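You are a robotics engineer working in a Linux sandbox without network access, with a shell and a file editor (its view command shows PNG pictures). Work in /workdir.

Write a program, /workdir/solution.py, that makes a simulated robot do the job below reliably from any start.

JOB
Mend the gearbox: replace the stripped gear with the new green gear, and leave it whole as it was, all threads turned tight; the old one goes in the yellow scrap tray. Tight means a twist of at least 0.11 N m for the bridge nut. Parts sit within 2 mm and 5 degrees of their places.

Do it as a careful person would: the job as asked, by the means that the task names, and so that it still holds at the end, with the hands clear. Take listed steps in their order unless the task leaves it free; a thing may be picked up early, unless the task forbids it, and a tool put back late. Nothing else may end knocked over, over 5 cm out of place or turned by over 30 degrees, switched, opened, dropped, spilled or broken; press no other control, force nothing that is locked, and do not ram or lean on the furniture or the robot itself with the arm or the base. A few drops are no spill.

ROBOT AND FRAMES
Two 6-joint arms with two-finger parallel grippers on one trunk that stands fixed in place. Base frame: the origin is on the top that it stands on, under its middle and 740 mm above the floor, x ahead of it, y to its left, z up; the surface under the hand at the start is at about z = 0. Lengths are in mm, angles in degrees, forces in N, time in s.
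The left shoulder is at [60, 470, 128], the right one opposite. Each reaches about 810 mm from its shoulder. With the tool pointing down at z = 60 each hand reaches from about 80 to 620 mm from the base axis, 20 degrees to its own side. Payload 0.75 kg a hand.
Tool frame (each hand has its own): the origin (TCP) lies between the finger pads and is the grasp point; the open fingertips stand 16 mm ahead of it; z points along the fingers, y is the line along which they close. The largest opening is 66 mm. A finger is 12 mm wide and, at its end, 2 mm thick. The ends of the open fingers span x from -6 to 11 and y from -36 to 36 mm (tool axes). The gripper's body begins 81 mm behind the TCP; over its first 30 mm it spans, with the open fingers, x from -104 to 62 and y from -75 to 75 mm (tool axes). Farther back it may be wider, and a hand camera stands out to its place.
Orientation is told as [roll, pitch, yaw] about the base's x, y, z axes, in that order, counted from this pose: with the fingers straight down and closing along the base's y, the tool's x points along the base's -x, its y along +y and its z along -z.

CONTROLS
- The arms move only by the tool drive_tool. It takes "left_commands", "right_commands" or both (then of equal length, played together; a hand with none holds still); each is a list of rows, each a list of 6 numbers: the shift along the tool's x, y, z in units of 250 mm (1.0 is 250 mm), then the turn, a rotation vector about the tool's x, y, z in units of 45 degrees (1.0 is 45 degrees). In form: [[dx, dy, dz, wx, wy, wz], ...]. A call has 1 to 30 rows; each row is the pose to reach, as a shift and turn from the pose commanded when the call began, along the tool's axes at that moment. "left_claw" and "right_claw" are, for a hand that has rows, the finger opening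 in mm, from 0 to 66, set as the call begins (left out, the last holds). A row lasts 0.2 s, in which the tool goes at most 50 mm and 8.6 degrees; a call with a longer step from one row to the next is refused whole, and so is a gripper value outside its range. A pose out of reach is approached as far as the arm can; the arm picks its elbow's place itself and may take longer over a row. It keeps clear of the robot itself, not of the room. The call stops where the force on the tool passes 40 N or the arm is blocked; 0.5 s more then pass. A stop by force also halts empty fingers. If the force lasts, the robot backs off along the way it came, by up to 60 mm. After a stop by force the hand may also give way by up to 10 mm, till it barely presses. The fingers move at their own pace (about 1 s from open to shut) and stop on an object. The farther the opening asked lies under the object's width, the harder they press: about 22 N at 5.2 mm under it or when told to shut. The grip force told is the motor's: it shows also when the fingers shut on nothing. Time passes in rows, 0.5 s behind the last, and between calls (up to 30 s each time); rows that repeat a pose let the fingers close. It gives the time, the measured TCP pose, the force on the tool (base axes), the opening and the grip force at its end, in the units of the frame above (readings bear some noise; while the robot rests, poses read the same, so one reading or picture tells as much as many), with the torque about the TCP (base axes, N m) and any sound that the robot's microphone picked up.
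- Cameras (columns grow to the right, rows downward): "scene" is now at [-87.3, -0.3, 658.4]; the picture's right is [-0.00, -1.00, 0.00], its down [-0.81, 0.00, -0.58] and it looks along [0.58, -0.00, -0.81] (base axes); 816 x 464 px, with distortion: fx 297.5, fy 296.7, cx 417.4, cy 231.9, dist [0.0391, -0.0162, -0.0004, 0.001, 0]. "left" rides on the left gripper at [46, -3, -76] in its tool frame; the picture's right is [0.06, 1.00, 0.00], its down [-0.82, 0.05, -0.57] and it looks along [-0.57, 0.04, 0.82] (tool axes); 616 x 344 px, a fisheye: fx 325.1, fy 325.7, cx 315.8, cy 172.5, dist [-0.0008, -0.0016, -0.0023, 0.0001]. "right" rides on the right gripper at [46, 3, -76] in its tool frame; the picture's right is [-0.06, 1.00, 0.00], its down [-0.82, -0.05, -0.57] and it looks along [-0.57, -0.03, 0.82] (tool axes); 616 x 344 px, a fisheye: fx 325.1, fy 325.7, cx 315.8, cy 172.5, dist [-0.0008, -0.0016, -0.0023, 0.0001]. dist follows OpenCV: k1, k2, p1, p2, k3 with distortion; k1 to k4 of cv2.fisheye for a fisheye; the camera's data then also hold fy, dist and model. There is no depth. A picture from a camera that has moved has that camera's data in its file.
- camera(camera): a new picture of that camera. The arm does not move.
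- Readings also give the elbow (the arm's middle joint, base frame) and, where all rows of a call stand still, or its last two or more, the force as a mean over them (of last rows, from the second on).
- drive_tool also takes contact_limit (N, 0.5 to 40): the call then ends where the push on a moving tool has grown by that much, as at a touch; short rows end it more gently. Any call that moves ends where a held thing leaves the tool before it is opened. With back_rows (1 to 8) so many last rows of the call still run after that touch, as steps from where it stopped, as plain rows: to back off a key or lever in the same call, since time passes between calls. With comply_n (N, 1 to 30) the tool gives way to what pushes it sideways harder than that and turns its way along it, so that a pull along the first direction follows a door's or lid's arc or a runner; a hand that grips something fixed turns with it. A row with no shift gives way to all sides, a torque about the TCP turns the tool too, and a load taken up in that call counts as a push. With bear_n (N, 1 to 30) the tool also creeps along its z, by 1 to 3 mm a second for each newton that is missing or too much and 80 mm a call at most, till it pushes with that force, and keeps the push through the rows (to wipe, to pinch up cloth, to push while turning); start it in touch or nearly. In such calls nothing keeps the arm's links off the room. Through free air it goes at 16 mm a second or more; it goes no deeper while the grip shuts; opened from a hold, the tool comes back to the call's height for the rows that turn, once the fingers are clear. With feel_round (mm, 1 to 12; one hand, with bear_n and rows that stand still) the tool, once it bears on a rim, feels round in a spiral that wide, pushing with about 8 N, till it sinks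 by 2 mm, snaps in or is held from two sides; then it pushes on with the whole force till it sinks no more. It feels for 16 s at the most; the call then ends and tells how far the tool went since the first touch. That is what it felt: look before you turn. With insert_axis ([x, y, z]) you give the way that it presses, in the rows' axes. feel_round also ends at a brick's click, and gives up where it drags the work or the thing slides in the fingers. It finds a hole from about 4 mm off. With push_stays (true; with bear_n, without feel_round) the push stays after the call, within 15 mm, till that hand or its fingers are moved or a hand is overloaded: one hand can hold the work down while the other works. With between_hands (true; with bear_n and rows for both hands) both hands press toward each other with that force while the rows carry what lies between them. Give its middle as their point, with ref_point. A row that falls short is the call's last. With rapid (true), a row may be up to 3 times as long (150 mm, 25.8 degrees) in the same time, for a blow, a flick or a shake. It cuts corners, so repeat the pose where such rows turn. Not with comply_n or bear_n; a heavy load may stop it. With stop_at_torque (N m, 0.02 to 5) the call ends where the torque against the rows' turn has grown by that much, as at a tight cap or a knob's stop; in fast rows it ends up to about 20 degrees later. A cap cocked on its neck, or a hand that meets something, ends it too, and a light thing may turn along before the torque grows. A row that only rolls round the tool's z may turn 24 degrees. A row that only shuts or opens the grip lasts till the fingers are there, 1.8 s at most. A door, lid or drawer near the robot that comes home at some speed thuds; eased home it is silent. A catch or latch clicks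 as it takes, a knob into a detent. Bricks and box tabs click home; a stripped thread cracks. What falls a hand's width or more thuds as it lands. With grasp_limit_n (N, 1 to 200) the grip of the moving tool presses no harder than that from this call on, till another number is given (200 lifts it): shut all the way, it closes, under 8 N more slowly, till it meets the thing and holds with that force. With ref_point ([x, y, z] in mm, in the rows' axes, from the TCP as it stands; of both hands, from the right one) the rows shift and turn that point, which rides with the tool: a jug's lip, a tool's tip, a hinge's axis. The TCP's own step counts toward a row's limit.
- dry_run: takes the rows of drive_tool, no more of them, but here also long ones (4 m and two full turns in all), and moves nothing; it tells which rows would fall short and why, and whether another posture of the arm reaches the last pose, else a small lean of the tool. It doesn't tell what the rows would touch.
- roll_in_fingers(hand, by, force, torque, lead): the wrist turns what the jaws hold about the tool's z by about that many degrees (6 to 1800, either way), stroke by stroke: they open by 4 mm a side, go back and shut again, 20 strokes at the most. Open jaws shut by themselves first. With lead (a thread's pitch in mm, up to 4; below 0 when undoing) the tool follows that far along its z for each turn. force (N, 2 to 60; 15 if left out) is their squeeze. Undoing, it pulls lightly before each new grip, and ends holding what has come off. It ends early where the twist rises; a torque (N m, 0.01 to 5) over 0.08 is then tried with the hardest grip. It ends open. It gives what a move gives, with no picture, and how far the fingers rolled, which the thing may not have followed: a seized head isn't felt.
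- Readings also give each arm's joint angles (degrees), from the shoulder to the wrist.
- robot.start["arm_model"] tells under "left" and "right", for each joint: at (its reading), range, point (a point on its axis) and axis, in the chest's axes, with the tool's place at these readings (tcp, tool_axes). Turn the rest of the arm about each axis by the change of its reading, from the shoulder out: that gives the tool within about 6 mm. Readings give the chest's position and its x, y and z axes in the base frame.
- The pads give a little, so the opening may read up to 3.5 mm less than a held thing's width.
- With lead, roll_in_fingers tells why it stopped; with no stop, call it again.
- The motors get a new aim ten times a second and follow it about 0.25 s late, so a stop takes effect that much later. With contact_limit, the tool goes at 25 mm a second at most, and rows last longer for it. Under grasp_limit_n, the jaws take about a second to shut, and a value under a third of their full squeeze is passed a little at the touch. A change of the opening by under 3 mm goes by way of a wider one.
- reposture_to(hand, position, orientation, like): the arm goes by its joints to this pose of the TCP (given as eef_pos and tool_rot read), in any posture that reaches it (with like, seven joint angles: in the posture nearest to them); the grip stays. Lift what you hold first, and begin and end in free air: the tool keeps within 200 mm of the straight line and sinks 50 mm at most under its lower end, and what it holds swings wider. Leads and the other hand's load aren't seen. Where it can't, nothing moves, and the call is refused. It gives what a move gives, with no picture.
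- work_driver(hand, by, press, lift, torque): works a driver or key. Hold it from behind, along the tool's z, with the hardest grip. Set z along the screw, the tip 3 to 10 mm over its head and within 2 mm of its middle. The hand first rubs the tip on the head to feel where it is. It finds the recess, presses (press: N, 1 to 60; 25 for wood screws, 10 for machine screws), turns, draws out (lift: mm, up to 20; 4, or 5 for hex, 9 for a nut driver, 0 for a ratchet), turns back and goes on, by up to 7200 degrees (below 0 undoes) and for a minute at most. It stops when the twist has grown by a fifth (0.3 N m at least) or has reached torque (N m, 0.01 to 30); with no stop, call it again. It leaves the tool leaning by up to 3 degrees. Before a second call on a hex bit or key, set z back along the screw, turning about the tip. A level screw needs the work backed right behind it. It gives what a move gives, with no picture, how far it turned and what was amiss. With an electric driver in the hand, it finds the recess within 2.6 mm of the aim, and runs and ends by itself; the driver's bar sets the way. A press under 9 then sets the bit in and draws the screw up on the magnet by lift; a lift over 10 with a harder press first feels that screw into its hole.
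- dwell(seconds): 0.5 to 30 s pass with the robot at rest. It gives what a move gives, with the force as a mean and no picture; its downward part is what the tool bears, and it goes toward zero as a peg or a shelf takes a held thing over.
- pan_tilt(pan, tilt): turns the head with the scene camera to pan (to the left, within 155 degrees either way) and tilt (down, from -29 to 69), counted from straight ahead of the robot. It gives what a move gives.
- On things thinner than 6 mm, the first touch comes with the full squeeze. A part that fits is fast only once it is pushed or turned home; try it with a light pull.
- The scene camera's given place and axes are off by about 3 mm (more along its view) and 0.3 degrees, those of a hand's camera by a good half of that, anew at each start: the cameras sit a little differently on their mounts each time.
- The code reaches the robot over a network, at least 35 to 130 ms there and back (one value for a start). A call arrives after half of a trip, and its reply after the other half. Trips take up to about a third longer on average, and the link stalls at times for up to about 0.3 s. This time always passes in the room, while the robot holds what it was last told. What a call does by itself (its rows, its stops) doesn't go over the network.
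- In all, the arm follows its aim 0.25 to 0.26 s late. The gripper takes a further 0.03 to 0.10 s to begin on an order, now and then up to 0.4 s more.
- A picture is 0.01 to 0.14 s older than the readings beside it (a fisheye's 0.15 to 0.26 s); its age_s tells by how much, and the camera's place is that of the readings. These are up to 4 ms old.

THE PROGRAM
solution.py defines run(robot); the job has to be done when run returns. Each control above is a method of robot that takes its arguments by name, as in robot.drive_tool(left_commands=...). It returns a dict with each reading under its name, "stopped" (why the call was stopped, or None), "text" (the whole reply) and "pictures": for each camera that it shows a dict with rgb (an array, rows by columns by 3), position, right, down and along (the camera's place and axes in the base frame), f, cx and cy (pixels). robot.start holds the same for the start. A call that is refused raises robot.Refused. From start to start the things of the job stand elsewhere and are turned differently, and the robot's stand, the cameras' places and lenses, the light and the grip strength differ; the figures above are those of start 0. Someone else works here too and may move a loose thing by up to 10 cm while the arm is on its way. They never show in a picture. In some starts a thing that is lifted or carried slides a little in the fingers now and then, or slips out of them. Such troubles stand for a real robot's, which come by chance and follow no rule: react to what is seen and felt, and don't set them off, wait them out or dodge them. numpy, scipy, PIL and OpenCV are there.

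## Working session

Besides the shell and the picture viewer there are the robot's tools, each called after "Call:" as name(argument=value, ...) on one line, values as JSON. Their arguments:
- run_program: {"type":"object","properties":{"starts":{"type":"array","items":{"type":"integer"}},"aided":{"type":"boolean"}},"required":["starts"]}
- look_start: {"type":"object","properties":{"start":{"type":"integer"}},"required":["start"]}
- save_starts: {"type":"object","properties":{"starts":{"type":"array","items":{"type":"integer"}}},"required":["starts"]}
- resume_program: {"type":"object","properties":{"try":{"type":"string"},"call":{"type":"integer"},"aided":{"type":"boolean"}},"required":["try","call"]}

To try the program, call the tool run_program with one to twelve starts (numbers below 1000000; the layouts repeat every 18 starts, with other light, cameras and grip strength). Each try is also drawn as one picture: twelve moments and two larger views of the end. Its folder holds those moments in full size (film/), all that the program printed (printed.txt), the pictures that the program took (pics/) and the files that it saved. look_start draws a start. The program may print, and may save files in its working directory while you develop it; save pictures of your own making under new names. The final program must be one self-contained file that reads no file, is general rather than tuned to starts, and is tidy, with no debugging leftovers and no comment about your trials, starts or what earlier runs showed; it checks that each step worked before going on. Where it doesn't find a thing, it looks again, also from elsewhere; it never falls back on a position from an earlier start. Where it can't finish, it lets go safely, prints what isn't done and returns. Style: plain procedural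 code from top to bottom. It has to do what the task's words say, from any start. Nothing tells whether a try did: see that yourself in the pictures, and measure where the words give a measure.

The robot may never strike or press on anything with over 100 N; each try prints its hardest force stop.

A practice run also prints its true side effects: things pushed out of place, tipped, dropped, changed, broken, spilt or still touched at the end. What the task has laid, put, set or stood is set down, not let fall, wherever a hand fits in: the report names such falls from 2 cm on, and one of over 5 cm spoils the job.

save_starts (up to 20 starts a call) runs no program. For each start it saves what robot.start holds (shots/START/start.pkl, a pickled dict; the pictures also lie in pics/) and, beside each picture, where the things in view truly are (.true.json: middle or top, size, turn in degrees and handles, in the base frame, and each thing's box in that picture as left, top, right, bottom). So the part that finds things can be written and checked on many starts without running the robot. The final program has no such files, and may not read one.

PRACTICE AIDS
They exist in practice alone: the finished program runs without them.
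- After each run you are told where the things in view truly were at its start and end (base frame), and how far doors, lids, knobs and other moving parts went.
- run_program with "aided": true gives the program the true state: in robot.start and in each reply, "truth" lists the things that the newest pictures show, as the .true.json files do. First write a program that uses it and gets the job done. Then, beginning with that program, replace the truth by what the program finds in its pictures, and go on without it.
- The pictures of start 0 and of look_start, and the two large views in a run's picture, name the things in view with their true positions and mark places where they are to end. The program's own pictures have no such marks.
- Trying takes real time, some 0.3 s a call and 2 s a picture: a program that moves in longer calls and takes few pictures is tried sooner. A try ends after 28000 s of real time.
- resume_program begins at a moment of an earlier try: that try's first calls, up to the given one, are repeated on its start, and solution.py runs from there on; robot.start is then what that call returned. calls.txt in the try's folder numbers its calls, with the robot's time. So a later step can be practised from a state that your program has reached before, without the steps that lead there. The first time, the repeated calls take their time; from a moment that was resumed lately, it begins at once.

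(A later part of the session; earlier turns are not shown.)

```bash
cd /workdir; cat src/e_look.py
```

```text
# ---------------------------------------------------------------- what is where

AROUND = (-220, 184, -420, 420)  # where things may lie, in the gearbox's frame


def gearbox(without=None):
    fitted = [moved(PARTS[name].shape, S.at[name][:3, 3], 'gear' not in name) for name in S.fitted if name != without]
    return sum(fitted, FRAME + FIXTURES)


def things(hand=None, without=None):
    """Shapes and poses of the gearbox, the loose things and the other hand, if it steadies the frame."""
    loose = [(PARTS[name].shape, M) for name, M in S.at.items() if name != without and name not in S.fitted]
    hands = [(STEADYING, facing(OTHER[h])) for h, a in S.arm.items() if a.steadying and h != hand]
    return [(gearbox(without), np.eye(4))] + loose + hands


def facing(hand):
    """The half turn that makes the right hand's way with a thing the left hand's."""
    return pose(R=turn([0, 0, 180 * (hand == 'left')]))


def eye(hand):
    return tool(hand) @ S.arm[hand].mount if hand else S.scene_eye


def in_sight(hand, without=None):
    """The gearbox, the other things, the board and what the hand holds, in the frame of its camera (or the scene's)."""
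    held = S.arm[hand].held if hand else None
    mine = [(HANGING[held], carried(hand))] if held not in (None, without) else []
    return [(shape, inv(eye(hand)) @ M) for shape, M in things(hand, without) + [(BOARD, np.eye(4))] + mine]


def photograph(hand):
    a, c = S.arm[hand], S.robot.camera(camera=hand)['pictures'][hand]
    a.read = camera_pose(c) @ inv(a.told_mount)
    c['hidden'] = finger_mask(c, a.mount, width(hand))
    a.gain = board_gain(c, in_sight(hand), a.gain)
    develop(c, a.gain)
    return c


def sight(hand, c):
    """Correct the arm's readings by where its camera sees the gearbox; tells whether it does."""
    a, (box, *others) = S.arm[hand], in_sight(hand)
    doubt = 12.
    if a.sighted is not None:
        way = gap(a.sighted, a.read)
        doubt = min(6, 1.2 + norm(way[:3]) / 70 + norm(a.read[:3, 2] - a.sighted[:3, 2]) * 5 + abs(way[5]) / 150)
    pivot = tool(hand)[:3, 3]
    for doubt in (doubt, doubt + 6):
        slack, fits = np.repeat([doubt, doubt / 3], 3), []
        for yaw in (0, -4, 4) if doubt > 7 else (0,):
            fit = track(c, box[0], [nudged(box[1], np.array([0, 0, 0, 0, 0, yaw]), pivot)], others, slack,
                        int(min(80, 7 * doubt - 8)) if doubt > 2 else 0, pivot)
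            fits.append(track(c, box[0], fit[:1], others, slack, 0, pivot) if doubt > 2 and fit[1] < .7 else fit)
        M, share, count = max(fits, key=lambda f: f[1] * f[2])
        if share > .44 and count > 35:
            a.error, a.sighted = gap(a.read, S.box @ inv(M) @ inv(a.mount)), a.read
            return True
    return False


def inspect(hand, c):
    """See how the held part sits in the fingers."""
    a, part = S.arm[hand], PARTS[S.arm[hand].held]
    slack = (1.5, 4, 3, 4, 1, 1 if a.held == 'bridge' else 5)
    for search in (0, 25):
        M, share, count = track(c, HANGING[a.held], [inv(a.mount) @ a.grip], in_sight(hand, a.held), slack,
                                search, part.grasp[:3, 3])
        if share > .45 and count > 12:
            a.grip = a.mount @ M
            return True
    return False


def watch(hand):
    """Look at what the hand holds and at the gearbox, unless the bridge in the hand hides that."""
    c = photograph(hand)
    if S.arm[hand].held:
        inspect(hand, c)
    if S.arm[hand].held != 'bridge' and not sight(hand, c):
        S.arm[hand].sighted = None
        raise Setback('the %s hand does not see the gearbox' % hand)
    return c


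def get_bearings(hand):
    """Where the hand's error is not known, look at the whole gearbox from well above its end."""
    a = S.arm[hand]
    if a.sighted is None:
        travel(hand, facing(hand) @ pose((0, -90, 170), pointing(0, 0, 90)), None if a.held else 66)
        watch(hand)


def pulley_rise(hand, c):
    """How far the pulley, and the white gear with it, stands above its place."""
    guesses = [inv(eye(hand)) @ pose((0, WHITE_Y, PULLEY_SEAT + z)) for z in (0, 4, 8)]
    others = in_sight(hand, 'bridge') + [(PARTS['bridge'].shape[:2], inv(eye(hand)) @ S.at['bridge'])]
    M, share, count = max((track(c, PULLEY, [G], others, (.7, .7, 5, .3, .3, .3)) for G in guesses), key=lambda f: f[2])
    if share < .4:
        raise Setback('the pulley does not show')
    return (eye(hand) @ M)[2, 3] - PULLEY_SEAT


def locate(hand, c, name, guesses, search):
    """Fit a thing to the picture near one of the guesses; tells whether it is there."""
    part = PARTS[name]
    guesses = [inv(eye(hand)) @ spun(M, phase) for M in guesses for phase in part.phases]
    M, share, count = track(c, part.shape, guesses, in_sight(hand, name), (15, 15, 2.5, 1.5, 1.5, 10), search)
    if share > .45 and count > 14:
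        S.at[name] = eye(hand) @ M
        S.lost.discard(name)
        return True
    return False


def candidates(hand, c, name):
    """Poses for a thing on the patches of its colour that no other thing accounts for, the likeliest first."""
    part, z = PARTS[name], BOARD_TOP + PARTS[name].middle
    found = []
    for points in patches(c, eye(hand), part.colour, z, AROUND):
        middle, yaw = box_round(points)
        misfit = abs(np.log(4 * len(points) / part.area))
        if misfit < 1.4 and clearance(np.array([[*middle, BOARD_TOP + 5]]), things(hand, name)) > 0:
            found.append((misfit, pose((*middle, BOARD_TOP), turn([0, 0, yaw])) @ part.lying))
    return [M for _, M in sorted(found, key=lambda f: f[0])[:3]]


def spot(hand, c, name):
    """Find a thing in a hand's picture, where it should be or anywhere else."""
    return (locate(hand, c, name, [S.at[name]], 35)
            or any(locate(hand, c, name, [M], 25) for M in candidates(hand, c, name)))


def survey(c):
    """Find the gearbox, by its red bridge, then the new gear and the tray in a picture of the scene."""
    develop(c)
    camera, shape, best = camera_pose(c), gearbox() + BOARD, (0, None, 1.)
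    reds = patches(c, camera, 'red', PILLAR_TOP + 4, (120, 560, -350, 350))
    for patch in sorted(reds, key=len)[-4:]:
        middle, yaw = box_round(np.vstack([p for p in reds if (np.abs(p.mean(0) - patch.mean(0))[:2] < [25, 150]).all()]))
        guess = inv(camera) @ pose((*middle, 0), turn([0, 0, yaw]))
        gain = board_gain(c, [(shape, guess)], 1.)
        develop(c, gain)
        M, share, count = track(c, shape, [guess], [], (20, 20, 3, .4, .4, 5), 8)
        if share > .5 and share * count > best[0]:
            best = share * count, M, gain
    score, M, S.scene_gain = best
    if score < 60:
        return False
    S.box, S.scene_eye = pose((*(camera @ M)[:2, 3], 0), turn(rotvec((camera @ M)[:3, :3]) * [0, 0, 1])), inv(M)
    develop(c, S.scene_gain)
    for name in ('tray', 'new gear'):
        for M in candidates(None, c, name)[:1]:
            S.at[name] = M
    return 'tray' in S.at and 'new gear' in S.at


def scene():
    c = S.robot.camera(camera='scene')['pictures']['scene']
    develop(c, S.scene_gain)
    return c


def viewpoint(hand, x, y):
    """A pose from which the hand's camera looks down on a place from well above it."""
    shoulder = apply(inv(S.box), S.arm[hand].points[0])
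    yaw = np.degrees(np.arctan2(y - shoulder[1], x - shoulder[0]))
    R = pointing(0, 0, yaw)
    return pose(np.array([x, y, 165]) + 105 * R[:, 0], R)


def search(hand, name):
    """Look for a thing that is not where it was: from above its old place, from the head, then all over the board."""
    x, y = S.at[name][:2, 3]
    travel(hand, viewpoint(hand, x, y), 66)
    if spot(hand, photograph(hand), name):
        return
    for h in S.arm:
        rest(h)
    places = [M[:2, 3] for M in candidates(None, scene(), name)]
    grid = [(u, v) for u in (-100, 90) for v in (-240, -80, 80, 240)]
    for u, v in places + sorted(grid, key=lambda p: np.hypot(p[0] - x, p[1] - y)):
        h = hand if posture(hand, viewpoint(hand, u, v))[1] or S.arm[OTHER[hand]].held else OTHER[hand]
        rest(OTHER[h])
        travel(h, viewpoint(h, u, v), None if S.arm[h].held else 66)
        if spot(h, photograph(h), name):
            return
    raise Setback('the %s is nowhere to be seen' % name)
```

```bash
cd /workdir; cat src/f_job.py
```

```text
# ---------------------------------------------------------------- picking up and setting down

def grasp_for(hand, name, M):
    """Of the poses that are the same to a part lying at M, the one that the hand grasps best; None if there is none."""
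    part, around = PARTS[name], things(hand, name)
    points, ranked = hand_points(part.opening), []
    for angle in part.spins:
        G = spun(M, angle) @ part.grasp
        room = clearance(np.array([apply(raised(G, z), points) for z in (0, 12, 25, 50)]), around)
        q, reached = posture(hand, raised(G, 45)) if room > 3 else (None, False)
        if reached:
            awry = norm(gap(facing(hand), spun(M, angle))[3:])
            ranked.append((awry / 12 + abs(q[5] - angles(hand)[5]) / 40 - min(room, 12), angle))
    return spun(M, min(ranked)[1]) if ranked else None


def free_spot(name, wish, hands):
    """The place on the board nearest to the wish where a part is out of the way and these hands can grasp it."""
    part, around = PARTS[name], things(hands[0], name)
    places = [(x, y) for x in (-108, -88, 88, 108, 128) for y in range(-260, 261, 20)]
    for room, hands in ((22, hands), (10, hands), (10, hands[:1])):
        for place in sorted(places, key=lambda p: np.hypot(p[0] - wish[0], p[1] - wish[1])):
            M = pose((*place, BOARD_TOP)) @ part.lying
            if clearance(apply(M, underside(part.shape)), around) > room:
                grasps = [grasp_for(hand, name, M) for hand in hands]
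                if all(G is not None for G in grasps):
                    return grasps[0]
    raise Setback('there is no room for the ' + name)


def take(hand, name):
    """Shut the fingers on a part."""
    a, part = S.arm[hand], PARTS[name]
    fingers(hand, 0)
    if not part.width - 5 < width(hand) < part.width + 4:
        fingers(hand, min(66, part.width + 10))
        raise Setback('the fingers did not get hold of the ' + name)
    a.held, a.grip = name, inv(tool(hand)) @ S.at.pop(name)
    S.fitted.discard(name)


def let_go(hand, opening):
    a = S.arm[hand]
    S.at[a.held], a.held = carried(hand), None
    fingers(hand, opening)


def pick(hand, name):
    """Pick up a part that lies on the board."""
    part = PARTS[name]
    for _ in range(4):
        if name in S.lost:
            search(hand, name)
        M = grasp_for(hand, name, S.at[name])
        if M is None:
            raise Setback('the %s hand cannot get at the %s' % (hand, name))
        S.at[name] = M
        travel(hand, raised(M @ part.grasp, 45), part.opening)
        c = photograph(hand)
        if not spot(hand, c, name):
            S.lost.add(name)
        elif norm(gap(M, S.at[name]) * [1, 1, 1, 0, 0, 1]) < 15:
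            settle(hand, raised(S.at[name] @ part.grasp, 22), 1.5)
            if locate(hand, photograph(hand), name, [S.at[name]], 15):
                break
    else:
        raise Setback('the %s does not show clearly' % name)
    settle(hand, raised(S.at[name] @ part.grasp, 15), 1)
    move(hand, S.at[name] @ part.grasp, 6)
    if not locate(hand, photograph(hand), name, [S.at[name]], 8):
        raise Setback('the %s is not between the fingers' % name)
    settle(hand, S.at[name] @ part.grasp, 1.2, 3)
    take(hand, name)
    move(hand, raised(tool(hand), 25), 8)
    inspect(hand, photograph(hand))


def set_down(hand, M):
    """Set the held part down at a pose."""
    name = S.arm[hand].held
    travel(hand, raised(carrying(hand, M), 30))
    c = photograph(hand)
    inspect(hand, c)
    settle(hand, raised(carrying(hand, M), 12), 1.5)
    move(hand, raised(carrying(hand, M), -2), 3, 2, touch=True)
    let_go(hand, min(PARTS[name].opening, width(hand) + 13))
    move(hand, raised(tool(hand), 35), 12)
    if not spot(hand, photograph(hand), name):
        S.lost.add(name)


def bring_near(name, hand='right'):
    """Where a hand cannot get at a part, the other one moves it to where it can."""
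    other = OTHER[hand]
    if name in S.lost:
        search(hand, name)
    if name in S.at and grasp_for(hand, name, S.at[name]) is None:
        rest(other)
        if grasp_for(hand, name, S.at[name]) is None:
            rest(hand)
            pick(other, name)
    if S.arm[other].held:
        set_down(other, free_spot(name, (-88, -S.box[1, 3]), [other, hand]))
        rest(other)


def fetch(hand, name):
    if S.arm[hand].held != name:
        bring_near(name, hand)
        pick(hand, name)


# ---------------------------------------------------------------- work on the gearbox

PITCH, STROKE = .8, 300
THREAD_TOP = 90  # the height of a nut that is just on its thread
SWING = 115  # the tool's height at which open fingers clear the bridge's ribs
NUT_OPENING = 26.5
# Offsets (x, y, yaw) to try a part at: round a pin, and with the bridge swung about the white gear's pin.
SPIRAL = [(0, 0, 0)] + [(r * np.sin(a), r * np.cos(a), 0) for r, a in zip(np.linspace(1.7, 3.2, 12), np.arange(12) * 2.4)]
SWIVEL = [(np.radians(a) * WHITE_Y, 0, a) for a in (0, .7, -.7, 1.4, -1.4, 2.1, -2.1)]


def over_seat(name, z, x=0, y=0, yaw=0):
    part = PARTS[name]
    return pose((x, part.seat[1] + y, z), turn([0, 0, yaw])) @ facing(part.hand)


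def leave(hand, z, opening):
    """Leave the held part on the gearbox."""
    name = S.arm[hand].held
    let_go(hand, opening)
    S.at[name] = over_seat(name, z)
    S.fitted.add(name)


def steady(hand):
    """Press the frame down at this hand's end, with the open fingertips on its plate."""
    a = S.arm[hand]
    if a.steadying and S.now[hand + '_ft_force'][2] > 4:
        return
    get_bearings(hand)
    leaning = facing(hand) @ pose((0, -92, 0), turn([50, 0, 0]) @ pointing(0, 0, 90))
    travel(hand, pose((0, 25 * SIDE[hand], 135)) @ leaning, 42)
    watch(hand)
    settle(hand, raised(leaning, 115), 2)
    settle(hand, raised(leaning, 84), 2)
    watch(hand)
    settle(hand, raised(leaning, 80), 1.2)
    move(hand, raised(leaning, 61), 3, touch=True)
    a.steadying = True
    if not 65 < tool(hand)[2, 3] < 78:
        travel(hand, raised(leaning, 135))
        raise Setback('the %s hand did not come to rest on the frame' % hand)


def come_over(hand, G, opening):
    """Bring the open fingers round a part of the gearbox."""
    get_bearings(hand)
    travel(hand, raised(G, 28), opening)
    watch(hand)
    settle(hand, raised(G, 16), 1.5)
    watch(hand)
    settle(hand, raised(G, 14), 1)
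    move(hand, G, 6)
    settle(hand, G, .9)


def centre(hand, name, z, near):
    """Stand the tool upright over a nut, turned as it is."""
    R = tool(hand)[:3, :3]
    settle(hand, pose((*PARTS[name].seat[:2], z), turn(np.degrees(np.cross(R[:, 2], [0, 0, -1]))) @ R), near)


def stroke(hand, name, way, pace=20, **more):
    """Swing the open fingers back, take the nut and turn it: way 1 undoes it. Tells whether the twist stopped it."""
    part, z = PARTS[name], S.at[name][2, 3]
    centre(hand, name, SWING, 1.6)
    spin(hand, -way * STROKE / 2 - SIDE[hand] * angles(hand)[5])
    centre(hand, name, SWING, 1.5)
    centre(hand, name, z + part.grasp[2, 3], 1.1)
    fingers(hand, 0)
    if abs(width(hand) - part.width) > 4:
        fingers(hand, NUT_OPENING)
        raise Setback('the fingers did not get hold of the ' + name)
    start = angles(hand)[5]
    stopped = spin(hand, way * STROKE, way * PITCH * STROKE / 360, pace, **more)
    z += way * PITCH * abs(angles(hand)[5] - start) / 360
    S.at[name] = over_seat(name, np.clip(z, part.seat[2], THREAD_TOP))
    return stopped


def unscrew(hand, name):
    come_over(hand, over_seat(name, SWING - PARTS[name].grasp[2, 3]) @ PARTS[name].grasp, NUT_OPENING)
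    for strokes in (int((THREAD_TOP + .7 - S.at[name][2, 3]) / PITCH * 360 / STROKE) + 1, 2, 2):
        for _ in range(strokes):
            if width(hand) < NUT_OPENING - 3:
                fingers(hand, NUT_OPENING)
            stroke(hand, name, 1)
        G = tool(hand)
        take(hand, name)
        move(hand, raised(G, 7), 2, 2, touch=True)
        sight(hand, photograph(hand))
        if carried(hand)[2, 3] > THREAD_TOP + 3:
            move(hand, raised(tool(hand), 12), 5)
            return
        move(hand, G, 2, touch=True)
        leave(hand, THREAD_TOP, NUT_OPENING)
    raise Setback('the %s does not come off' % name)


def pull_off(hand, name, height):
    come_over(hand, over_seat(name, S.at[name][2, 3]) @ PARTS[name].grasp, PARTS[name].opening)
    take(hand, name)
    move(hand, raised(tool(hand), height - carried(hand)[2, 3]), 3)
    watch(hand)


def take_off(name):
    """Take a part off the gearbox and set it down on the board."""
    hand = PARTS[name].hand
    if name not in S.fitted:
        fetch(hand, name)
    else:
        steady(OTHER[hand])
        if 'nut' in name:
            unscrew(hand, name)
        else:
            pull_off(hand, name, 132 if name == 'bridge' else 98)
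    wish = {'bridge': (88, -40), 'old gear': (-88, -S.box[1, 3])}.get(name, (-88, 140 * SIDE[hand]))
    set_down(hand, free_spot(name, wish, [hand, 'left'] if name == 'old gear' else [hand]))


def lower(hand, z, x=0, y=0, yaw=0):
    """Lower the held part toward a height over its seat, pressing lightly at most; tells the height that it gets to."""
    while True:
        before = carried(hand)[2, 3]
        move(hand, carrying(hand, over_seat(S.arm[hand].held, max(z, before - 12), x, y, yaw)), 2, 2, touch=True)
        if z >= before - 12 or carried(hand)[2, 3] > before - 6:
            return carried(hand)[2, 3]


def line_up(hand, z):
    M = over_seat(S.arm[hand].held, z)
    settle(hand, carrying(hand, M), 1.2)
    watch(hand)
    settle(hand, carrying(hand, M))


def back_out(hand, z, why):
    name = S.arm[hand].held
    move(hand, raised(tool(hand), z - carried(hand)[2, 3]), 3, touch=True)
    raise Setback('the %s %s' % (name, why))


def feel_in(hand, blocked, depth, offsets):
    """Try the held part at one offset after another, till it sinks below the height at which a pin's top blocks it."""
    name = S.arm[hand].held
    for offset in offsets:
        above = carrying(hand, over_seat(name, blocked + 3.5, *offset))
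        if any(offset):
            move(hand, above, 3, touch=True)
            settle(hand, above, .8, 2)
        z = lower(hand, blocked - depth, *offset)
        if z < blocked - .35 * depth or z < blocked - 1 and lower(hand, z - depth, *offset) < blocked - .35 * depth:
            return
    back_out(hand, blocked + 8, 'does not go on')


def bring_over(name, height):
    hand = PARTS[name].hand
    fetch(hand, name)
    steady(OTHER[hand])
    get_bearings(hand)
    travel(hand, carrying(hand, over_seat(name, height)))
    watch(hand)


def fit_gear(name):
    hand = PARTS[name].hand
    bring_over(name, 103)
    line_up(hand, PIN_TOP + 5)
    feel_in(hand, PIN_TOP - .5, 9, SPIRAL)
    for yaw in (0, 4, -4, 8, -8, 0):
        if lower(hand, PLATE_TOP - 4, yaw=yaw) < PLATE_TOP + 3:
            leave(hand, PLATE_TOP, PARTS[name].opening)
            move(hand, raised(tool(hand), 35), 10)
            return
    back_out(hand, 98, 'does not mesh')


def fit_bridge(name):
    part, hand = PARTS[name], PARTS[name].hand
    if name not in S.fitted:
        if not S.arm[hand].held:
            travel(hand, over_seat(name, 115) @ part.grasp, 66)
            watch(hand)
        bring_over(name, 134)
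        line_up(hand, 124)
        feel_in(hand, 110, 9, SPIRAL)
        line_up(hand, STUD_TOP + 4)
        feel_in(hand, STUD_TOP, 9, SWIVEL)
        lower(hand, PILLAR_TOP - 5)
        leave(hand, PILLAR_TOP, part.opening)
    for twist in (6, -12, 18, None):
        travel(hand, over_seat(name, 108) @ part.grasp, 66)
        rise = pulley_rise(hand, watch(hand))
        if rise < 3.5:
            return
        if twist:
            come_over(hand, grasp((0, WHITE_Y, PULLEY_SEAT + rise + 10), 0), 44)
            fingers(hand, 0)
            spin(hand, twist, pace=2)
            move(hand, raised(tool(hand), -rise - 3), 2, touch=True)
            fingers(hand, 44)
            come_over(hand, S.at[name] @ part.grasp, part.opening)
            take(hand, name)
            lower(hand, PILLAR_TOP - 8)
            leave(hand, PILLAR_TOP, part.opening)
    raise Setback('the white gear does not mesh')


def screw_on(name):
    hand = PARTS[name].hand
    if name not in S.fitted:
        bring_over(name, 107)
        line_up(hand, STUD_TOP + 5)
        feel_in(hand, STUD_TOP + .3, 6, SPIRAL)
        z = lower(hand, THREAD_TOP - 4)
        if z > THREAD_TOP + 3 or z > THREAD_TOP + 1.8 and norm(carried(hand)[:2, 3] - PARTS[name].seat[:2]) > 3:
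            back_out(hand, STUD_TOP + 8, 'is beside its stud')
        leave(hand, THREAD_TOP, NUT_OPENING)
        centre(hand, name, SWING + 5, 1.6)
        watch(hand)
    else:
        steady(OTHER[hand])
        come_over(hand, over_seat(name, SWING - PARTS[name].grasp[2, 3]) @ PARTS[name].grasp, NUT_OPENING)
    for _ in range(12):
        near_seat = S.at[name][2, 3] < PARTS[name].seat[2] + 1.2
        if stroke(hand, name, -1, 10.5 if near_seat else 20, stop_at_torque=.15):
            for _ in range(8):
                spin(hand, -2.5, pace=2)
                if S.now[hand + '_moment'][2] > .3:
                    break
            tight = S.now[hand + '_moment'][2] > .22
            drive(hand, [S.arm[hand].aim] * 3, NUT_OPENING)
            if tight:
                move(hand, raised(tool(hand), 22), 10)
                return
            steady(OTHER[hand])
        else:
            fingers(hand, NUT_OPENING)
    raise Setback('the %s does not get tight' % name)


def scrap(name):
    """Set the old gear down in the tray."""
    hand = 'left'
    rest('right')
    fetch(hand, name)
    for _ in range(3):
        x, y = S.at['tray'][:2, 3]
        travel(hand, carrying(hand, pose((x, y - 45, 85)) @ facing(hand)))
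        if not spot(hand, photograph(hand), 'tray'):
            search(hand, 'tray')
        if norm(S.at['tray'][:2, 3] - [x, y]) < 15:
            break
    x, y = S.at['tray'][:2, 3]
    set_down(hand, pose((x, y, BOARD_TOP + 4)) @ facing(hand))
    if name in S.lost or np.abs(apply(inv(S.at['tray']), S.at[name][:3, 3])[:2]).max() > 32:
        raise Setback('the %s does not show in the tray' % name)


# ---------------------------------------------------------------- the job

STEPS = [(bring_near, 'new gear'), (take_off, 'left nut'), (take_off, 'right nut'), (take_off, 'bridge'),
         (take_off, 'old gear'), (fit_gear, 'new gear'), (fit_bridge, 'bridge'), (screw_on, 'right nut'),
         (screw_on, 'left nut'), (scrap, 'old gear')]


def begin(robot):
    S.robot, S.now, S.arm = robot, {}, {hand: SimpleNamespace() for hand in SIDE}
    S.box, S.fitted, S.lost = np.eye(4), {'old gear', 'bridge', 'left nut', 'right nut'}, set()
    S.at = {name: pose(PARTS[name].seat) for name in S.fitted}
    hear(robot.start)
    for hand in SIDE:
        meet_arm(hand)
    if not survey(robot.start['pictures']['scene']):
        raise Setback('the gearbox, the new gear and the tray do not all show')
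    rest('left')


def clear_away():
    """Set down whatever the hands still hold and take them out of the way, the steadying one last."""
    for hand in sorted(SIDE, key=lambda h: S.arm[h].steadying):
        for _ in range(3):
            try:
                if S.arm[hand].held:
                    set_down(hand, free_spot(S.arm[hand].held, (-88, 60 * SIDE[hand]), [hand]))
                rest(hand)
                break
            except Setback as why:
                print('Setback:', why)


def succeeds(step, *args):
    for _ in range(4):
        try:
            step(*args)
            return True
        except Setback as why:
            print('Setback:', why)
    return False


def run(robot):
    begin(robot)
    for i, (step, name) in enumerate(STEPS):
        if not succeeds(step, name):
            print('Not done:', ', '.join('%s %s' % (step.__name__, name) for step, name in STEPS[i:]))
            break
    clear_away()
```

```bash
cd /workdir; cat dev/hooks.py dev/build.py dev/t13.py dev/pick.py dev/show.py; cat dev/tn.sh; ls runs | tail -20
```

```text
# ================================================================ DEBUG
import os, pickle, traceback, builtins
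np.set_printoptions(precision=1, suppress=True, linewidth=220)
D = SimpleNamespace(calls=0, depth=0, log=None, pics=[], moves=[], truth={})
def note(*a):
    if D.log is None: D.log = open('trace.txt', 'w')
    print('%4d %4.0fs' % (D.calls, S.now.get('time_s', 0) if hasattr(S, 'now') else 0), ' ' * D.depth, *a, file=D.log); D.log.flush()
def short(M): return '%s%s' % (M[:3, 3].round(1) + 0, (rotvec(M[:3, :3]).round(1) + 0))
def rpy(M):
    R = M[:3, :3] @ np.diag([-1., 1, -1]); yaw = np.degrees(np.arctan2(R[1, 0], R[0, 0])); z = -M[:3, 2]
    return '%s tilt%s yaw %.1f' % (M[:3, 3].round(1) + 0, np.degrees(np.arcsin(z[:2])).round(1) + 0, yaw)
class Wrapped:
    def __init__(s, r): s.r = r; s.Refused = r.Refused; s.start = r.start
    def __getattr__(s, n):
        def f(**k):
            D.calls += 1
            r = getattr(s.r, n)(**k)
            if n == 'camera':
                r['pictures'][k['camera']]['call'] = D.calls
                t = [x for x in r.get('truth', []) if 'size' in x and 'centre' in x]
                for x in t:
                    if x['name'] == 'gearbox frame' and 'box' not in D.truth: D.truth['box'] = np.array(x['centre']) * [1, 1, 0]
                now = [(x['name'], (np.array(x['centre']) - D.truth.get('box', 0)).round().astype(int).tolist(), x['yaw'], x['tilt']) for x in t]
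                new = [x for x in now if x not in D.truth.setdefault(x[0], [])[-2 if 'nut' in x[0] else -1:]]
                for x in new: D.truth[x[0]].append(x)
                if new: note('TRUE', '; '.join('%s %s y%.0f t%.0f' % x for x in new))
            elif r.get('stopped') or 'sound' in r.get('text', '') or 'heard' in r.get('text', ''):
                note('REPLY', [l for l in r['text'].split('\n') if not l.startswith(('left', 'right', 'chest', 'head', 'time'))])
            return r
        return f
def state(hand):
    n = S.now; a = S.arm[hand]
    return '%s F%s Mz %.2f w %.1f' % (rpy(tool(hand)), np.array(n[hand + '_ft_force']), n[hand + '_moment'][2], width(hand)) + (' held %s' % short(carried(hand)) if a.held else '')
def traced(name, after=None, enter=False):
    f = globals()[name]
    def g(*a, **k):
        words = [x if isinstance(x, str) else round(float(x), 1) for x in a if isinstance(x, (str, int, float))]
        if enter: note('>', name, *words)
        D.depth += 1
        try: r = f(*a, **k)
        finally: D.depth -= 1
        if after: note(name, *words, '->', after(r, *a))
        return r
    globals()[name] = g
for n in "steady pick set_down search unscrew pull_off feel_in come_over rest bring_near clear_away".split(): traced(n, enter=True)
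for n in 'travel settle fingers take let_go lower stroke'.split(): traced(n, lambda r, h, *a: ('' if r is None else str(r)[:5] + ' ') + state(h))
traced('pulley_rise', lambda r, *a: '%.1f %s' % (r, D.last))
traced('sight', lambda r, h, c: '%s %s err %s' % (r, D.last, S.arm[h].error + 0))
traced('inspect', lambda r, h, c: '%s %s off %s' % (r, D.last, gap(np.eye(4), inv(S.arm[h].grip) @ inv(PARTS[S.arm[h].held].grasp)) + 0))
traced('locate', lambda r, h, c, n, *a: '%s %s %s' % (r, D.last, short(S.at[n]) if n in S.at else ''))
_move = move
def move(hand, goal, *a, **k):
    A = S.arm[hand]; row = dict(hand=hand, q0=angles(hand), r0=A.read, aim0=A.aim, sag=A.sag.copy(), goal=as_read(hand, goal), touch=k.get('touch'), held=A.held, call=D.calls + 1, t=S.now['time_s'])
    _move(hand, goal, *a, **k)
    D.moves.append(dict(row, q1=angles(hand), r1=A.read, aim1=A.aim, F=S.now[hand + '_ft_force'], Mo=S.now[hand + '_moment']))
    if k.get('touch'): note('touch', state(hand))
_spin = spin
def spin(hand, angle, *a, **k):
    r = _spin(hand, angle, *a, **k)
    if abs(angle) < 20: note('spin', angle, state(hand))
    return r
_track = track
def track(c, shape, guesses, others, slack, search=0, pivot=np.zeros(3)):
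    r = _track(c, shape, guesses, others, slack, search, pivot)
    key = (c.get('call', 0), len(shape), shape[0].colour)
    D.last = (D.last + ' ' if getattr(D, 'key', None) == key else '') + '%.2f/%d' % r[1:]; D.key = key
    D.pics.append(dict(call=c.get('call', 0), c={k: v for k, v in c.items() if k not in ('soft', 'tone', 'maps', 'rgb', 'hidden')}, hidden=np.packbits(c['hidden']), gain=c['soft'].mean((0, 1)) / c['rgb'].mean((0, 1)),
                       shape=shape, guesses=guesses, others=others, slack=slack, search=search, pivot=pivot, result=r))
    return r
def mark(i):
    d = {k: v for k, v in vars(S).items() if k != 'robot'}
    d['now'] = {k: v for k, v in d['now'].items() if k != 'pictures'}
    hear(S.robot.dwell(seconds=.5))
    pickle.dump((D.calls, d, D.truth), open('mark%d.pkl' % i, 'wb')); note('MARK', i, 'call', D.calls)
def stepped(i, f):
    def g(name):
        if i < FIRST: return
        if i > LAST: raise SystemExit
        if not getattr(D, 'marked', {}).get(i): mark(i); D.marked = {i: 1}
        note('STEP', i, f.__name__, name)
        try: return f(name)
        except Setback as e: note('SETBACK', e); raise
    return g
STEPS = [(stepped(i, f), n) for i, (f, n) in enumerate(STEPS)]
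_begin, _run = begin, run
def begin(robot):
    if not RESUME: return _begin(robot)
    D.calls, d, D.truth = pickle.load(open(RESUME, 'rb')); vars(S).update(d); S.robot = robot; hear(robot.start)
def run(robot):
    try: _run(Wrapped(robot))
    except SystemExit: pass
    except Exception: note(traceback.format_exc()); print(traceback.format_exc())
    finally: pickle.dump(D.pics, open('tracks.pkl', 'wb')); pickle.dump((D.moves, S.arm), open('moves.pkl', 'wb'))
    print('time %.0f calls %d' % (S.now['time_s'], D.calls))
"""build.py [clean] | [first last [run folder]]"""
import sys,glob
parts=[open(f).read().rstrip('\n') for f in sorted(glob.glob('/workdir/src/*.py'))]
s='\n\n\n'.join(parts)+'\n'
a=sys.argv[1:]
if a[:1]!=['clean']:
    first,last=(int(a[0]),int(a[1])) if a else (0,99)
    resume=glob.glob('/workdir/runs/%s*/mark%d.pkl'%(a[2],first))[0] if len(a)>2 else None
    s+='\nFIRST, LAST, RESUME = %d, %d, %r\n'%(first,last,resume)+open('/workdir/dev/hooks.py').read()
    if resume:
        import pickle; print(resume,'call',pickle.load(open(resume,'rb'))[0])
open('/workdir/solution.py','w').write(s); compile(s,'solution.py','exec')
import sys,glob,pickle,re
for f in ('a_base','b_shapes','c_vision','d_arm'): exec(open('/workdir/src/%s.py'%f).read())
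np.set_printoptions(precision=1, suppress=True, linewidth=220)
def sightings(d):
    M,A=pickle.load(open(d+'/moves.pkl','rb')); out={'left':[],'right':[]}
    for l in open(d+'/trace.txt'):
        m=re.match(r' *(\d+) +\d+s +sight (\w+) -> True (.*) err \[(.*)\]',l)
        if m:
            n,h=int(m[1]),m[2]; mv=[x for x in M if x['hand']==h and x['call']<n][-1]
            sh=max((float(a),int(b)) for a,b in re.findall(r'([\d.]+)/(\d+)',m[3]))
            out[h].append(dict(call=n,q=mv['q1'],read=mv['r1'],err=np.array(m[4].split(),float),share=sh,held=mv['held']))
    return A,out
if __name__=='__main__':
  for r in sys.argv[1:]:
    A,o=sightings('/workdir/runs/'+r)
    for s in o['left']: print(s['call'],s['q'].round(),s['read'][:3,3].round(),s['err'],s['share'],s['held'] or '')
    print()
"""pick.py run:call ... [-c cols -s scale -w width]"""
import sys,argparse
sys.path.insert(0,'/workdir/dev')
from show import *
a=argparse.ArgumentParser(); a.add_argument('what',nargs='+'); a.add_argument('-c',type=int,default=3); a.add_argument('-s',type=float,default=1.5); a.add_argument('-w',type=int,default=340); a=a.parse_args()
ims=[]
for w in a.what:
    run,n=w.split(':'); n=int(n); d,T=load(run); ts=[t for t in T if t['call']==n]; c=pic(d,ts[0]); last={}
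    for t in ts: last[(len(t['shape']),t['shape'][0].colour)]=t
    m=overlay(c,[(t['shape'],t['result'][0],t['others']) for t in last.values()],a.s)
    k=max(0,int((m.shape[1]-a.w*a.s)/2)); m=np.ascontiguousarray(m[:,k:m.shape[1]-k]); cv2.putText(m,w[4:]+' '+' '.join('%.2f/%d'%t['result'][1:] for t in last.values()),(4,14),0,.5,(0,255,255)); ims.append(m)
sheet(ims,min(a.c,len(ims)))
"""show.py run call [call...] [-c cols] : overlays of the tracks on those pictures"""
import sys,glob,pickle
from PIL import Image
for f in ('src/a_base','src/b_shapes','src/c_vision','dev/ov'): exec(open('/workdir/%s.py'%f).read())
def load(run):
    d=glob.glob('/workdir/runs/%s*'%run)[0]; return d,pickle.load(open(d+'/tracks.pkl','rb'))
def pic(d,t):
    cams=[int(l.split()[0]) for l in open(d+'/calls.txt') if 'camera' in l]
    fs=sorted((x for x in glob.glob(d+'/pics/*.png')),key=lambda x:int(x.split('/')[-1].split('_')[0]))
    f=fs[cams.index(t['call'])-len(cams)] if t['call'] else d+'/pics/000_scene.png'
    c=dict(t['c']); c['rgb']=np.array(Image.open(f).convert('RGB')); h,w=c['rgb'].shape[:2]
    c['hidden']=np.unpackbits(t['hidden'])[:h*w].reshape(h,w)>0; develop(c,t['gain']); return c
if __name__=='__main__':
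    import argparse
    a=argparse.ArgumentParser(); a.add_argument('run'); a.add_argument('calls',type=int,nargs='+'); a.add_argument('-c',type=int,default=3); a.add_argument('-s',type=float,default=1.5); a.add_argument('-w',type=int,default=340); a=a.parse_args()
    d,T=load(a.run); ims=[]
    for n in a.calls:
        ts=[t for t in T if t['call']==n]; c=pic(d,ts[0]); last={}
        for t in ts: last[(len(t['shape']),t['shape'][0].colour)]=t
        m=overlay(c,[(t['shape'],t['result'][0],t['others']) for t in last.values()],a.s)
        k=max(0,int((m.shape[1]-a.w*a.s)/2)); m=np.ascontiguousarray(m[:,k:m.shape[1]-k]); cv2.putText(m,'%d '%n+' '.join('%.2f/%d'%t['result'][1:] for t in last.values()),(4,14),0,.5,(0,255,255)); ims.append(m)
    sheet(ims,min(a.c,len(ims)))
#!/bin/bash
# tn.sh run from to : compact trace
awk -v a=$2 -v b=$3 '$1>=a && $1<=b' /workdir/runs/$1/trace.txt | grep -v -E "^ *[0-9]+ +[0-9]+s +(${X:-settle|fingers|touch.*held|> steady|> bring_near|MARK})" | sed -E 's/ +/ /g; s/\[ /[/g; s/Mz [-0-9.]+ //; s/^ //; s/ [0-9]+s / /; s/ tilt\[[-0-9. ]+\]//; s/(blue|white) gear[^;]*;?//g; s/(output pulley|gearbox frame|cream project board|gearbox leaflet|motor pinion)[^;]*;?//g' | cut -c1-${W:-170}
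019_start2
020_start1
020_start2
021_start1
022_start1
023_start1
024_start0
024_start12
024_start15
024_start16
024_start3
024_start8
025_start13
025_start14
025_start17
025_start26
025_start4
025_start5
025_start6
025_start7
```

```bash
cd /workdir; dev/tn.sh 025_start5 690 730; python3 dev/pick.py 025_start5:709 -c 1 -s 2 -w 616
```

```text
690 take left old gear -> [-97. 41.8 41.2] yaw 133.8 F[1.5 -4. 0.5] w 46.7 held [-96.1 39.1 20.8][-0.5 -0.2 -136.2]
692 TRUE stripped gear [-89, 41, 51] y-89 t0
692 inspect left -> True 0.78/159 off [-1.6 -0.8 0. -0.3 0.5 -1.1]
697 travel left -> [86.1 174.5 109.8] yaw 88.7 F[0.3 -1. 2.1] w 46.7 held [84.4 170.4 89.4][0.6 0.9 179.8]
698 TRUE stripped gear [84, 167, 101] y-135 t2
698 locate left tray 35.0 -> True 0.65/67 [86.5 219.8 17. ][-0.5 -0.3 1.1]
698 > set_down left
700 travel left -> [83.5 223.8 76. ] yaw 88.7 F[0.3 -0.7 2.4] w 46.7 held [81.8 219.7 55.6][0.7 0.9 179.8]
701 TRUE stripped gear [80, 215, 68] y-135 t3
701 inspect left -> True 0.52/106 off [-1.6 -0.6 0. -0.5 0.6 -1. ]
707 let_go left 59.5 -> [86.5 222.7 42.4] yaw 88.5 F[1.8 -1.4 -1.3] w 59.5
709 TRUE stripped gear [85, 214, 34] y-135 t0
709 locate left old gear 35.0 -> False 0.25/68 [86.4 218.6 22.3][-0.2 0.7 179.7]
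709 locate left old gear 25.0 -> False 0.25/68 0.00/0 [86.4 218.6 22.3][-0.2 0.7 179.7]
709 locate left old gear 25.0 -> False 0.25/68 0.00/0 0.07/8 [86.4 218.6 22.3][-0.2 0.7 179.7]
709 SETBACK the old gear does not show in the tray
709 STEP 9 scrap old gear
709 > rest right
709 > search left old gear
712 travel left 66.0 -> [15.1 294.1 168.3] yaw -46.2 F[2.1 -2.5 -0.3] w 65.7
713 locate left old gear 35.0 -> True 0.51/92 [92.2 218. 22.2][-0.2 0.7 179.4]
713 > rest right
713 > rest left
716 travel left -> [-1.9 365.8 202. ] yaw -0.8 F[2.4 -2.3 1.3] w 65.7
716 > pick right old gear
716 SETBACK the right hand cannot get at the old gear
716 STEP 9 scrap old gear
716 > rest right
716 > rest right
716 > rest left
716 > pick right old gear
716 SETBACK the right hand cannot get at the old gear
716 STEP 9 scrap old gear
716 > rest right
716 > rest right
716 > rest left
716 > pick right old gear
716 SETBACK the right hand cannot get at the old gear
716 > clear_away
716 > rest left
716 > rest right
```

```bash
cd /workdir; for s in 4 7 17 13; do grep -n "locate left old gear" runs/025_start$s/trace.txt | tail -4; done; python3 dev/t13.py 025_start14 025_start5
```

```text
558: 615  890s    locate left old gear 35.0 -> False 0.34/62 [ 86.2 212.3  22.4][ -0.5   0.3 179.8]
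559: 615  890s    locate left old gear 25.0 -> False 0.34/62 0.00/0 [ 86.2 212.3  22.4][ -0.5   0.3 179.8]
560: 615  890s    locate left old gear 25.0 -> False 0.34/62 0.00/0 0.32/10 [ 86.2 212.3  22.4][ -0.5   0.3 179.8]
566: 622  898s    locate left old gear 35.0 -> True 0.50/58 [ 94.9 205.5  23.1][   0.4   -0.5 -174.8]
562: 664  934s    locate left old gear 25.0 -> False 0.34/64 0.31/12 [ 87.7 212.8  23.9][ -0.5   0.9 179.9]
568: 671  941s    locate left old gear 35.0 -> False 0.00/0 [ 87.7 212.8  23.9][ -0.5   0.9 179.9]
569: 671  941s    locate left old gear 25.0 -> False 0.00/0 0.16/9 [ 87.7 212.8  23.9][ -0.5   0.9 179.9]
579: 683  956s    locate left old gear 35.0 -> True 0.77/23 [ 84.6 212.7  23.8][   0.5   -0.9 -179.9]
551: 608  893s    locate left old gear 25.0 -> False 0.00/0 0.28/41 [ 86.5 211.6  21.6][  -0.2   -0.4 -179.9]
564: 624  912s    locate left old gear 35.0 -> False 0.43/75 [ 86.5 211.6  21.6][  -0.2   -0.4 -179.9]
567: 627  916s    locate left old gear 35.0 -> False 0.36/76 [ 86.5 211.6  21.6][  -0.2   -0.4 -179.9]
570: 631  920s    locate left old gear 35.0 -> True 0.57/53 [ 88.  215.7  21.5][  -0.3   -0.4 -176.2]
528: 589  817s   locate left old gear 35.0 -> True 0.71/189 [-93.6  -3.2  16.2][   0.     0.3 -135.1]
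531: 593  821s   locate left old gear 15.0 -> True 0.68/181 [-93.6  -2.   16.6][  -0.4    0.  -134.9]
533: 599  826s   locate left old gear 8.0 -> True 0.67/175 [-93.3  -1.6  16.4][  -0.6   -0.3 -134.8]
551: 617  853s   locate left old gear 35.0 -> True 0.50/134 [ -8.7 182.9  20.9][  -0.7    0.  -179.9]
20 [ 63.  38.  45.  -0.  98. -27.] [299.   0. 164.] [ 4.6  9.6  4.4  2.5 -0.1  2.5] (0.84, 296) 
23 [ 64.  36.  53.   1.  88. -29.] [294.  -9. 135.] [ 4.1  9.1  3.7  2.7 -0.   2.2] (0.75, 171) 
25 [ 63.  36.  56.   1.  86. -29.] [294.  -7. 126.] [3.6 8.6 3.6 2.7 0.  2.2] (0.74, 159) 
102 [ 64.  36.  59.   1.  83. 150.] [293.  -8. 115.] [3.1 8.6 3.3 2.7 0.2 2.3] (0.73, 46) left nut
117 [ 51.  12. 109.  68.  35. -92.] [294.  19. 134.] [-5.5  8.7  2.2  0.9  2.7 -2. ] (0.86, 162) 
125 [  54.   20.  108.   77.   25. -100.] [304.  -5.  83.] [-7.   8.9  3.3 -0.2  2.9 -1.9] (0.68, 93) 
494 [ 64.  38.  52.  -3.  89. -24.] [305.  -5. 129.] [ 4.4 12.2  0.1  0.3 -0.2  2.5] (0.6, 56) left nut
496 [ 64.  38.  52.   0.  89. -28.] [293.  -9. 123.] [ 4.2 12.2  0.4  0.2 -0.3  2.3] (0.58, 94) left nut
506 [ 64.  39.  52.   0.  89. -28.] [293. -10. 120.] [ 4.6 12.6  0.3  0.3 -0.3  2.3] (0.5, 119) 
517 [ 64.  39.  48.   0.  94. -28.] [294. -10. 143.] [ 4.3 13.1  0.4  0.4 -0.2  2.2] (0.53, 127) 
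519 [ 64.  39.  50.   0.  91. -28.] [295. -11. 131.] [ 4.1 12.5  0.5  0.3 -0.2  2.3] (0.53, 113) 
535 [ 64.  39.  48.   0.  93. -28.] [294. -10. 142.] [ 4.3 13.   0.5  0.4 -0.1  2.2] (0.55, 129) 
538 [ 64.  39.  50.   0.  91. -28.] [294. -11. 129.] [ 4.2 12.7  0.4  0.4 -0.1  2.2] (0.48, 103) 
554 [ 64.  38.  49.   0.  93. -28.] [293. -10. 143.] [ 4.3 12.7  0.4  0.4 -0.1  2.2] (0.6, 144) 
558 [ 64.  38.  51.   0.  90. -28.] [294. -10. 130.] [ 4.3 12.6  0.2  0.5 -0.1  2.1] (0.53, 111) 

19 [ 66.  20.  73.  -0.  87. -24.] [250.  52. 169.] [ 3.2 10.3  2.5  1.3  3.4  1.6] (0.76, 238) 
22 [ 68.  21.  78.  -3.  79. -23.] [248.  41. 142.] [ 3.9 11.3  2.   1.3  3.4  2. ] (0.77, 175) 
24 [ 68.  22.  79.  -3.  77. -24.] [247.  40. 129.] [ 4.1 11.5  1.6  1.3  3.4  2. ] (0.69, 144) 
101 [ 68.  22.  81.  -3.  74. 151.] [245.  40. 114.] [ 5.  11.   1.3  1.3  3.   1.9] (0.82, 53) left nut
142 [ 53.   0. 124.  72.  29. -98.] [246.  65. 135.] [ 7.5 10.9  6.9 -1.6  3.1  0.9] (0.88, 127) 
148 [  57.   10.  123.   83.   23. -108.] [243.  42.  77.] [ 9.1  5.7  5.9 -2.1  3.   1.3] (0.78, 102) 
577 [ 68.  23.  79.  -3.  78. -22.] [242.  43. 119.] [ 2.8 11.8  1.1  0.2  3.   2.3] (0.69, 91) left nut
580 [ 68.  23.  79.  -2.  77. -24.] [246.  40. 118.] [ 2.9 11.8  1.3  0.2  3.   2.2] (0.66, 83) left nut
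593 [ 68.  23.  79.  -3.  76. -23.] [246.  39. 119.] [ 3.2 11.3  1.8  0.3  2.9  2.1] (0.63, 142) 
```

View /workdir/pics/m.png

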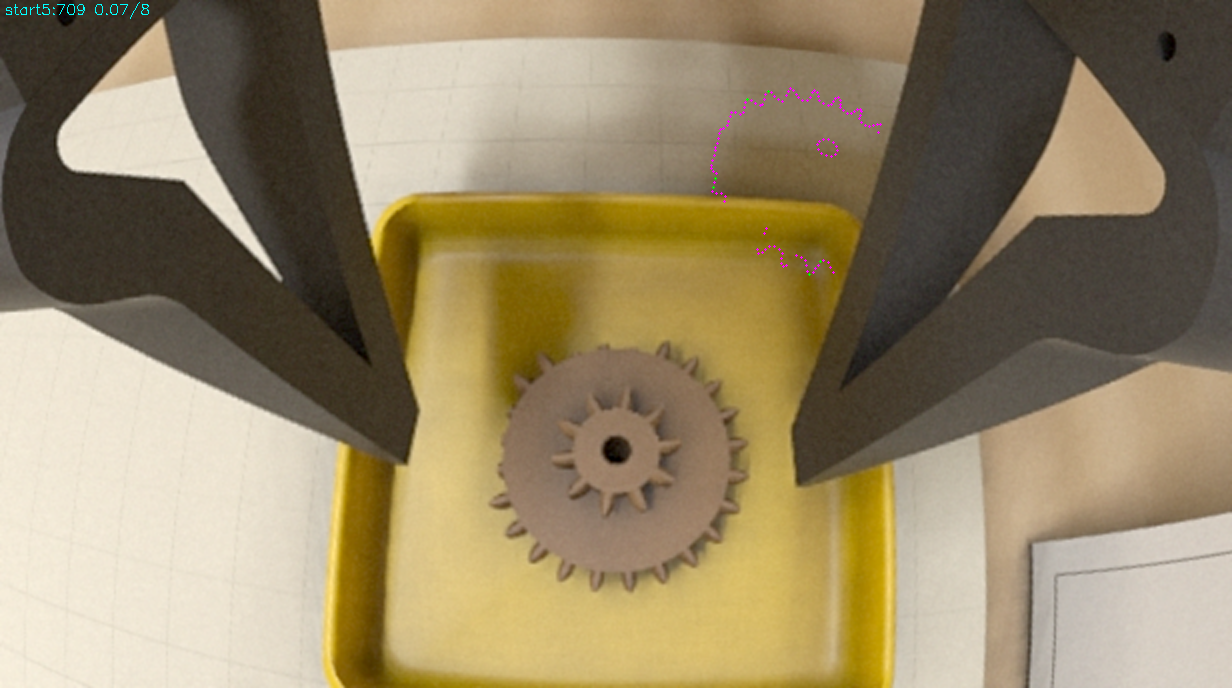

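```bash
cd /workdir; W=200 dev/tn.sh 025_start5 98 140; cat runs/025_start5/printed.txt | head -20
```

```text
98 stroke left left nut 1.0 -> [-0.4 90.1 110.6] yaw 83.8 F[-0.6 -0.4 0.8] w 18.7
99 take left left nut -> [-0.4 90.1 110.6] yaw 84.1 F[0.1 0.4 0.4] w 18.7 held [0. 90. 90.][0. 0. -180.]
101 TRUE bridge nut [-1, 90, 100] y78 t0; stripped gear [0, -8, 66] y-90 t0
101 sight left -> True 0.82/53 err [5. 11. 1.3 1.3 3. 1.9]
102 > set_down left
105 SETBACK the left nut slipped out of the fingers
105 STEP 1 take_off left nut
105 > search left left nut
106 REPLY ['stopped in row 2 (left hand): the held thing left the tool; the commanded pose is now the measured one']
106 SETBACK the left hand was stopped: stopped in row 2 (left hand): the held thing left the tool; the commanded pose is now the measured one
106 STEP 1 take_off left nut
106 > search left left nut
110 travel left 66.0 -> [-115.9 242.3 165.2] yaw -74.6 F[0.8 -4. 0.1] w 66.0
111 TRUE bridge nut [-89, 141, 24] y62 t0
111 locate left left nut 35.0 -> True 0.96/50 [-85.4 139.5 17.6][0. 0. 0.1]
111 > pick left left nut
113 travel left 34.0 -> [-85.4 140.1 78.8] yaw -90.0 F[0.6 -1.9 2.9] w 34.1
114 TRUE bridge nut [0, -90, 91] y-90 t0
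114 locate left left nut 35.0 -> True 0.80/44 [-88.9 140.4 18. ][-0.1 0. -179.7]
119 locate left left nut 15.0 -> True 0.95/54 [-89. 140.4 18.4][0. 0. -179.5]
122 locate left left nut 8.0 -> True 0.93/52 [-89.8 140.7 18.2][0.1 0. -179. ]
124 take left left nut -> [-89.2 140.2 39. ] yaw -88.8 F[1.2 -1.9 -0.1] w 17.6 held [-89.8 140.7 18.2][0.1 0. -179. ]
126 TRUE bridge nut [-90, 142, 48] y71 t1
126 inspect left -> True 1.00/28 off [0.1 0.3 -0.1 0.2 -0.2 0.3]
126 > set_down left
129 travel left -> [-89.4 139.4 68.5] yaw -89.8 F[-1. 2.1 -0.7] w 17.6 held [-89.3 139.6 47.6][-0.2 0.2 179.9]
130 TRUE bridge nut [-90, 139, 54] y70 t0
130 inspect left -> True 1.00/28 off [0.1 0.3 -0.1 0.2 -0.2 0.2]
135 let_go left 30.6 -> [-87.8 140.3 37.6] yaw -89.3 F[0.8 -0.5 -1.2] w 30.6
137 TRUE bridge nut [-88, 140, 24] y71 t0; bridge nut [0, -90, 91] y-90 t0
137 locate left left nut 35.0 -> True 0.91/48 [-87.5 139.2 18. ][0.2 -0.2 -179.9]
138 STEP 2 take_off right nut
Setback: the left nut slipped out of the fingers
Setback: the left hand was stopped: stopped in row 2 (left hand): the held thing left the tool; the commanded pose is now the measured one
Setback: the old gear does not show in the tray
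Setback: the right hand cannot get at the old gear
Setback: the right hand cannot get at the old gear
Setback: the right hand cannot get at the old gear
Not done: g old gear
time 1021 calls 716
```

```bash
cd /workdir; grep -n "STEP 5" runs/025_start6/trace.txt | head -2; W=200 dev/tn.sh 025_start6 270 330 | head -70
```

```text
237: 286  400s  STEP 5 fit_gear new gear
259: 306  430s  STEP 5 fit_gear new gear
272 take right old gear -> [-0.8 -9.2 74.8] yaw -90.2 F[0.5 1.5 1.5] w 49.6 held [0. -7.1 54. ][0. 0. 0.]
274 TRUE  stripped gear [-1, -9, 107] y-91 t0
274 inspect right -> True 0.66/107 off [0.1 1.2 0.1 0.5 -0.2 0.9]
274 sight right -> True 0.69/57 err [5.9 -2.5 1.6 -0.4 2.3 -0.1]
274 > set_down right
277 travel right -> [-86.1 -59.7 70.4] yaw -104.2 F[0.4 1. 2.4] w 49.6 held [-85.4 -57.5 49.9][0.1 -0.4 -15.2]
278 TRUE stripped gear [-84, -59, 61] y-106 t1
278 inspect right -> True 0.76/166 off [0. 1.1 -0.1 0.3 -0.2 1.1]
283 let_go right 62.6 -> [-88.3 -62.7 37.9] yaw -104.0 F[0.5 2.5 -2. ] w 62.4
285 TRUE stripped gear [-86, -61, 30] y-106 t0
285 locate right old gear 35.0 -> True 0.74/203 [-85.8 -58.7 19.3][0.5 0. -15.5]
286 STEP 5 fit_gear new gear
286 > pick right new gear
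289 travel right 66.0 -> [-104.8 18.8 81.3] yaw -89.9 F[-1.7 -4.3 -0.8] w 65.6
290 TRUE green gear [-59, -21, 30] y66 t2; stripped gear [-84, -65, 30] y-129 t0
290 locate right new gear 35.0 -> False 0.00/0 [-103. 23. 18.][0. 0. 0.]
290 > search right new gear
294 travel right 66.0 -> [-145.8 -73. 167.4] yaw 66.4 F[2.7 6.2 -0.1] w 65.6
295 TRUE green gear [-59, -21, 30] y65 t2
295 locate right new gear 35.0 -> False 0.00/0 [-103. 23. 18.][0. 0. 0.]
295 locate right new gear 25.0 -> False 0.00/0 0.37/39 [-103. 23. 18.][0. 0. 0.]
295 > rest left
296 touch [1.3 90.1 93.9] yaw -89.7 F[-0.5 -0.3 -3.8] w 42.2
299 travel left -> [-101.2 367.3 203.2] yaw 0.1 F[0. -0.2 2.1] w 42.2
299 > rest right
302 travel right -> [-107.9 -290.9 200.5] yaw -0.3 F[2.1 1.9 1.9] w 65.6
303 TRUE 
303 > rest left
305 travel right 66.0 -> [-111.9 -114.1 164.9] yaw 60.0 F[0.4 0.6 0.8] w 65.6
306 locate right new gear 35.0 -> False 0.03/4 [-103. 23. 18.][0. 0. 0.]
306 locate right new gear 25.0 -> True 0.03/4 0.57/68 [-55.9 -21.6 17.7][0. -0.1 6.5]
306 SETBACK the right hand cannot get at the new gear
306 STEP 5 fit_gear new gear
306 > rest left
306 > rest right
309 travel right -> [-108. -291.4 201.4] yaw 0.1 F[1.1 1.2 2. ] w 65.6
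309 > pick left new gear
309 SETBACK the left hand cannot get at the new gear
309 STEP 5 fit_gear new gear
309 > rest left
309 > rest right
309 > pick left new gear
309 SETBACK the left hand cannot get at the new gear
309 STEP 5 fit_gear new gear
309 > rest left
309 > rest right
309 > pick left new gear
309 SETBACK the left hand cannot get at the new gear
309 > clear_away
309 > rest left
309 > rest right
```

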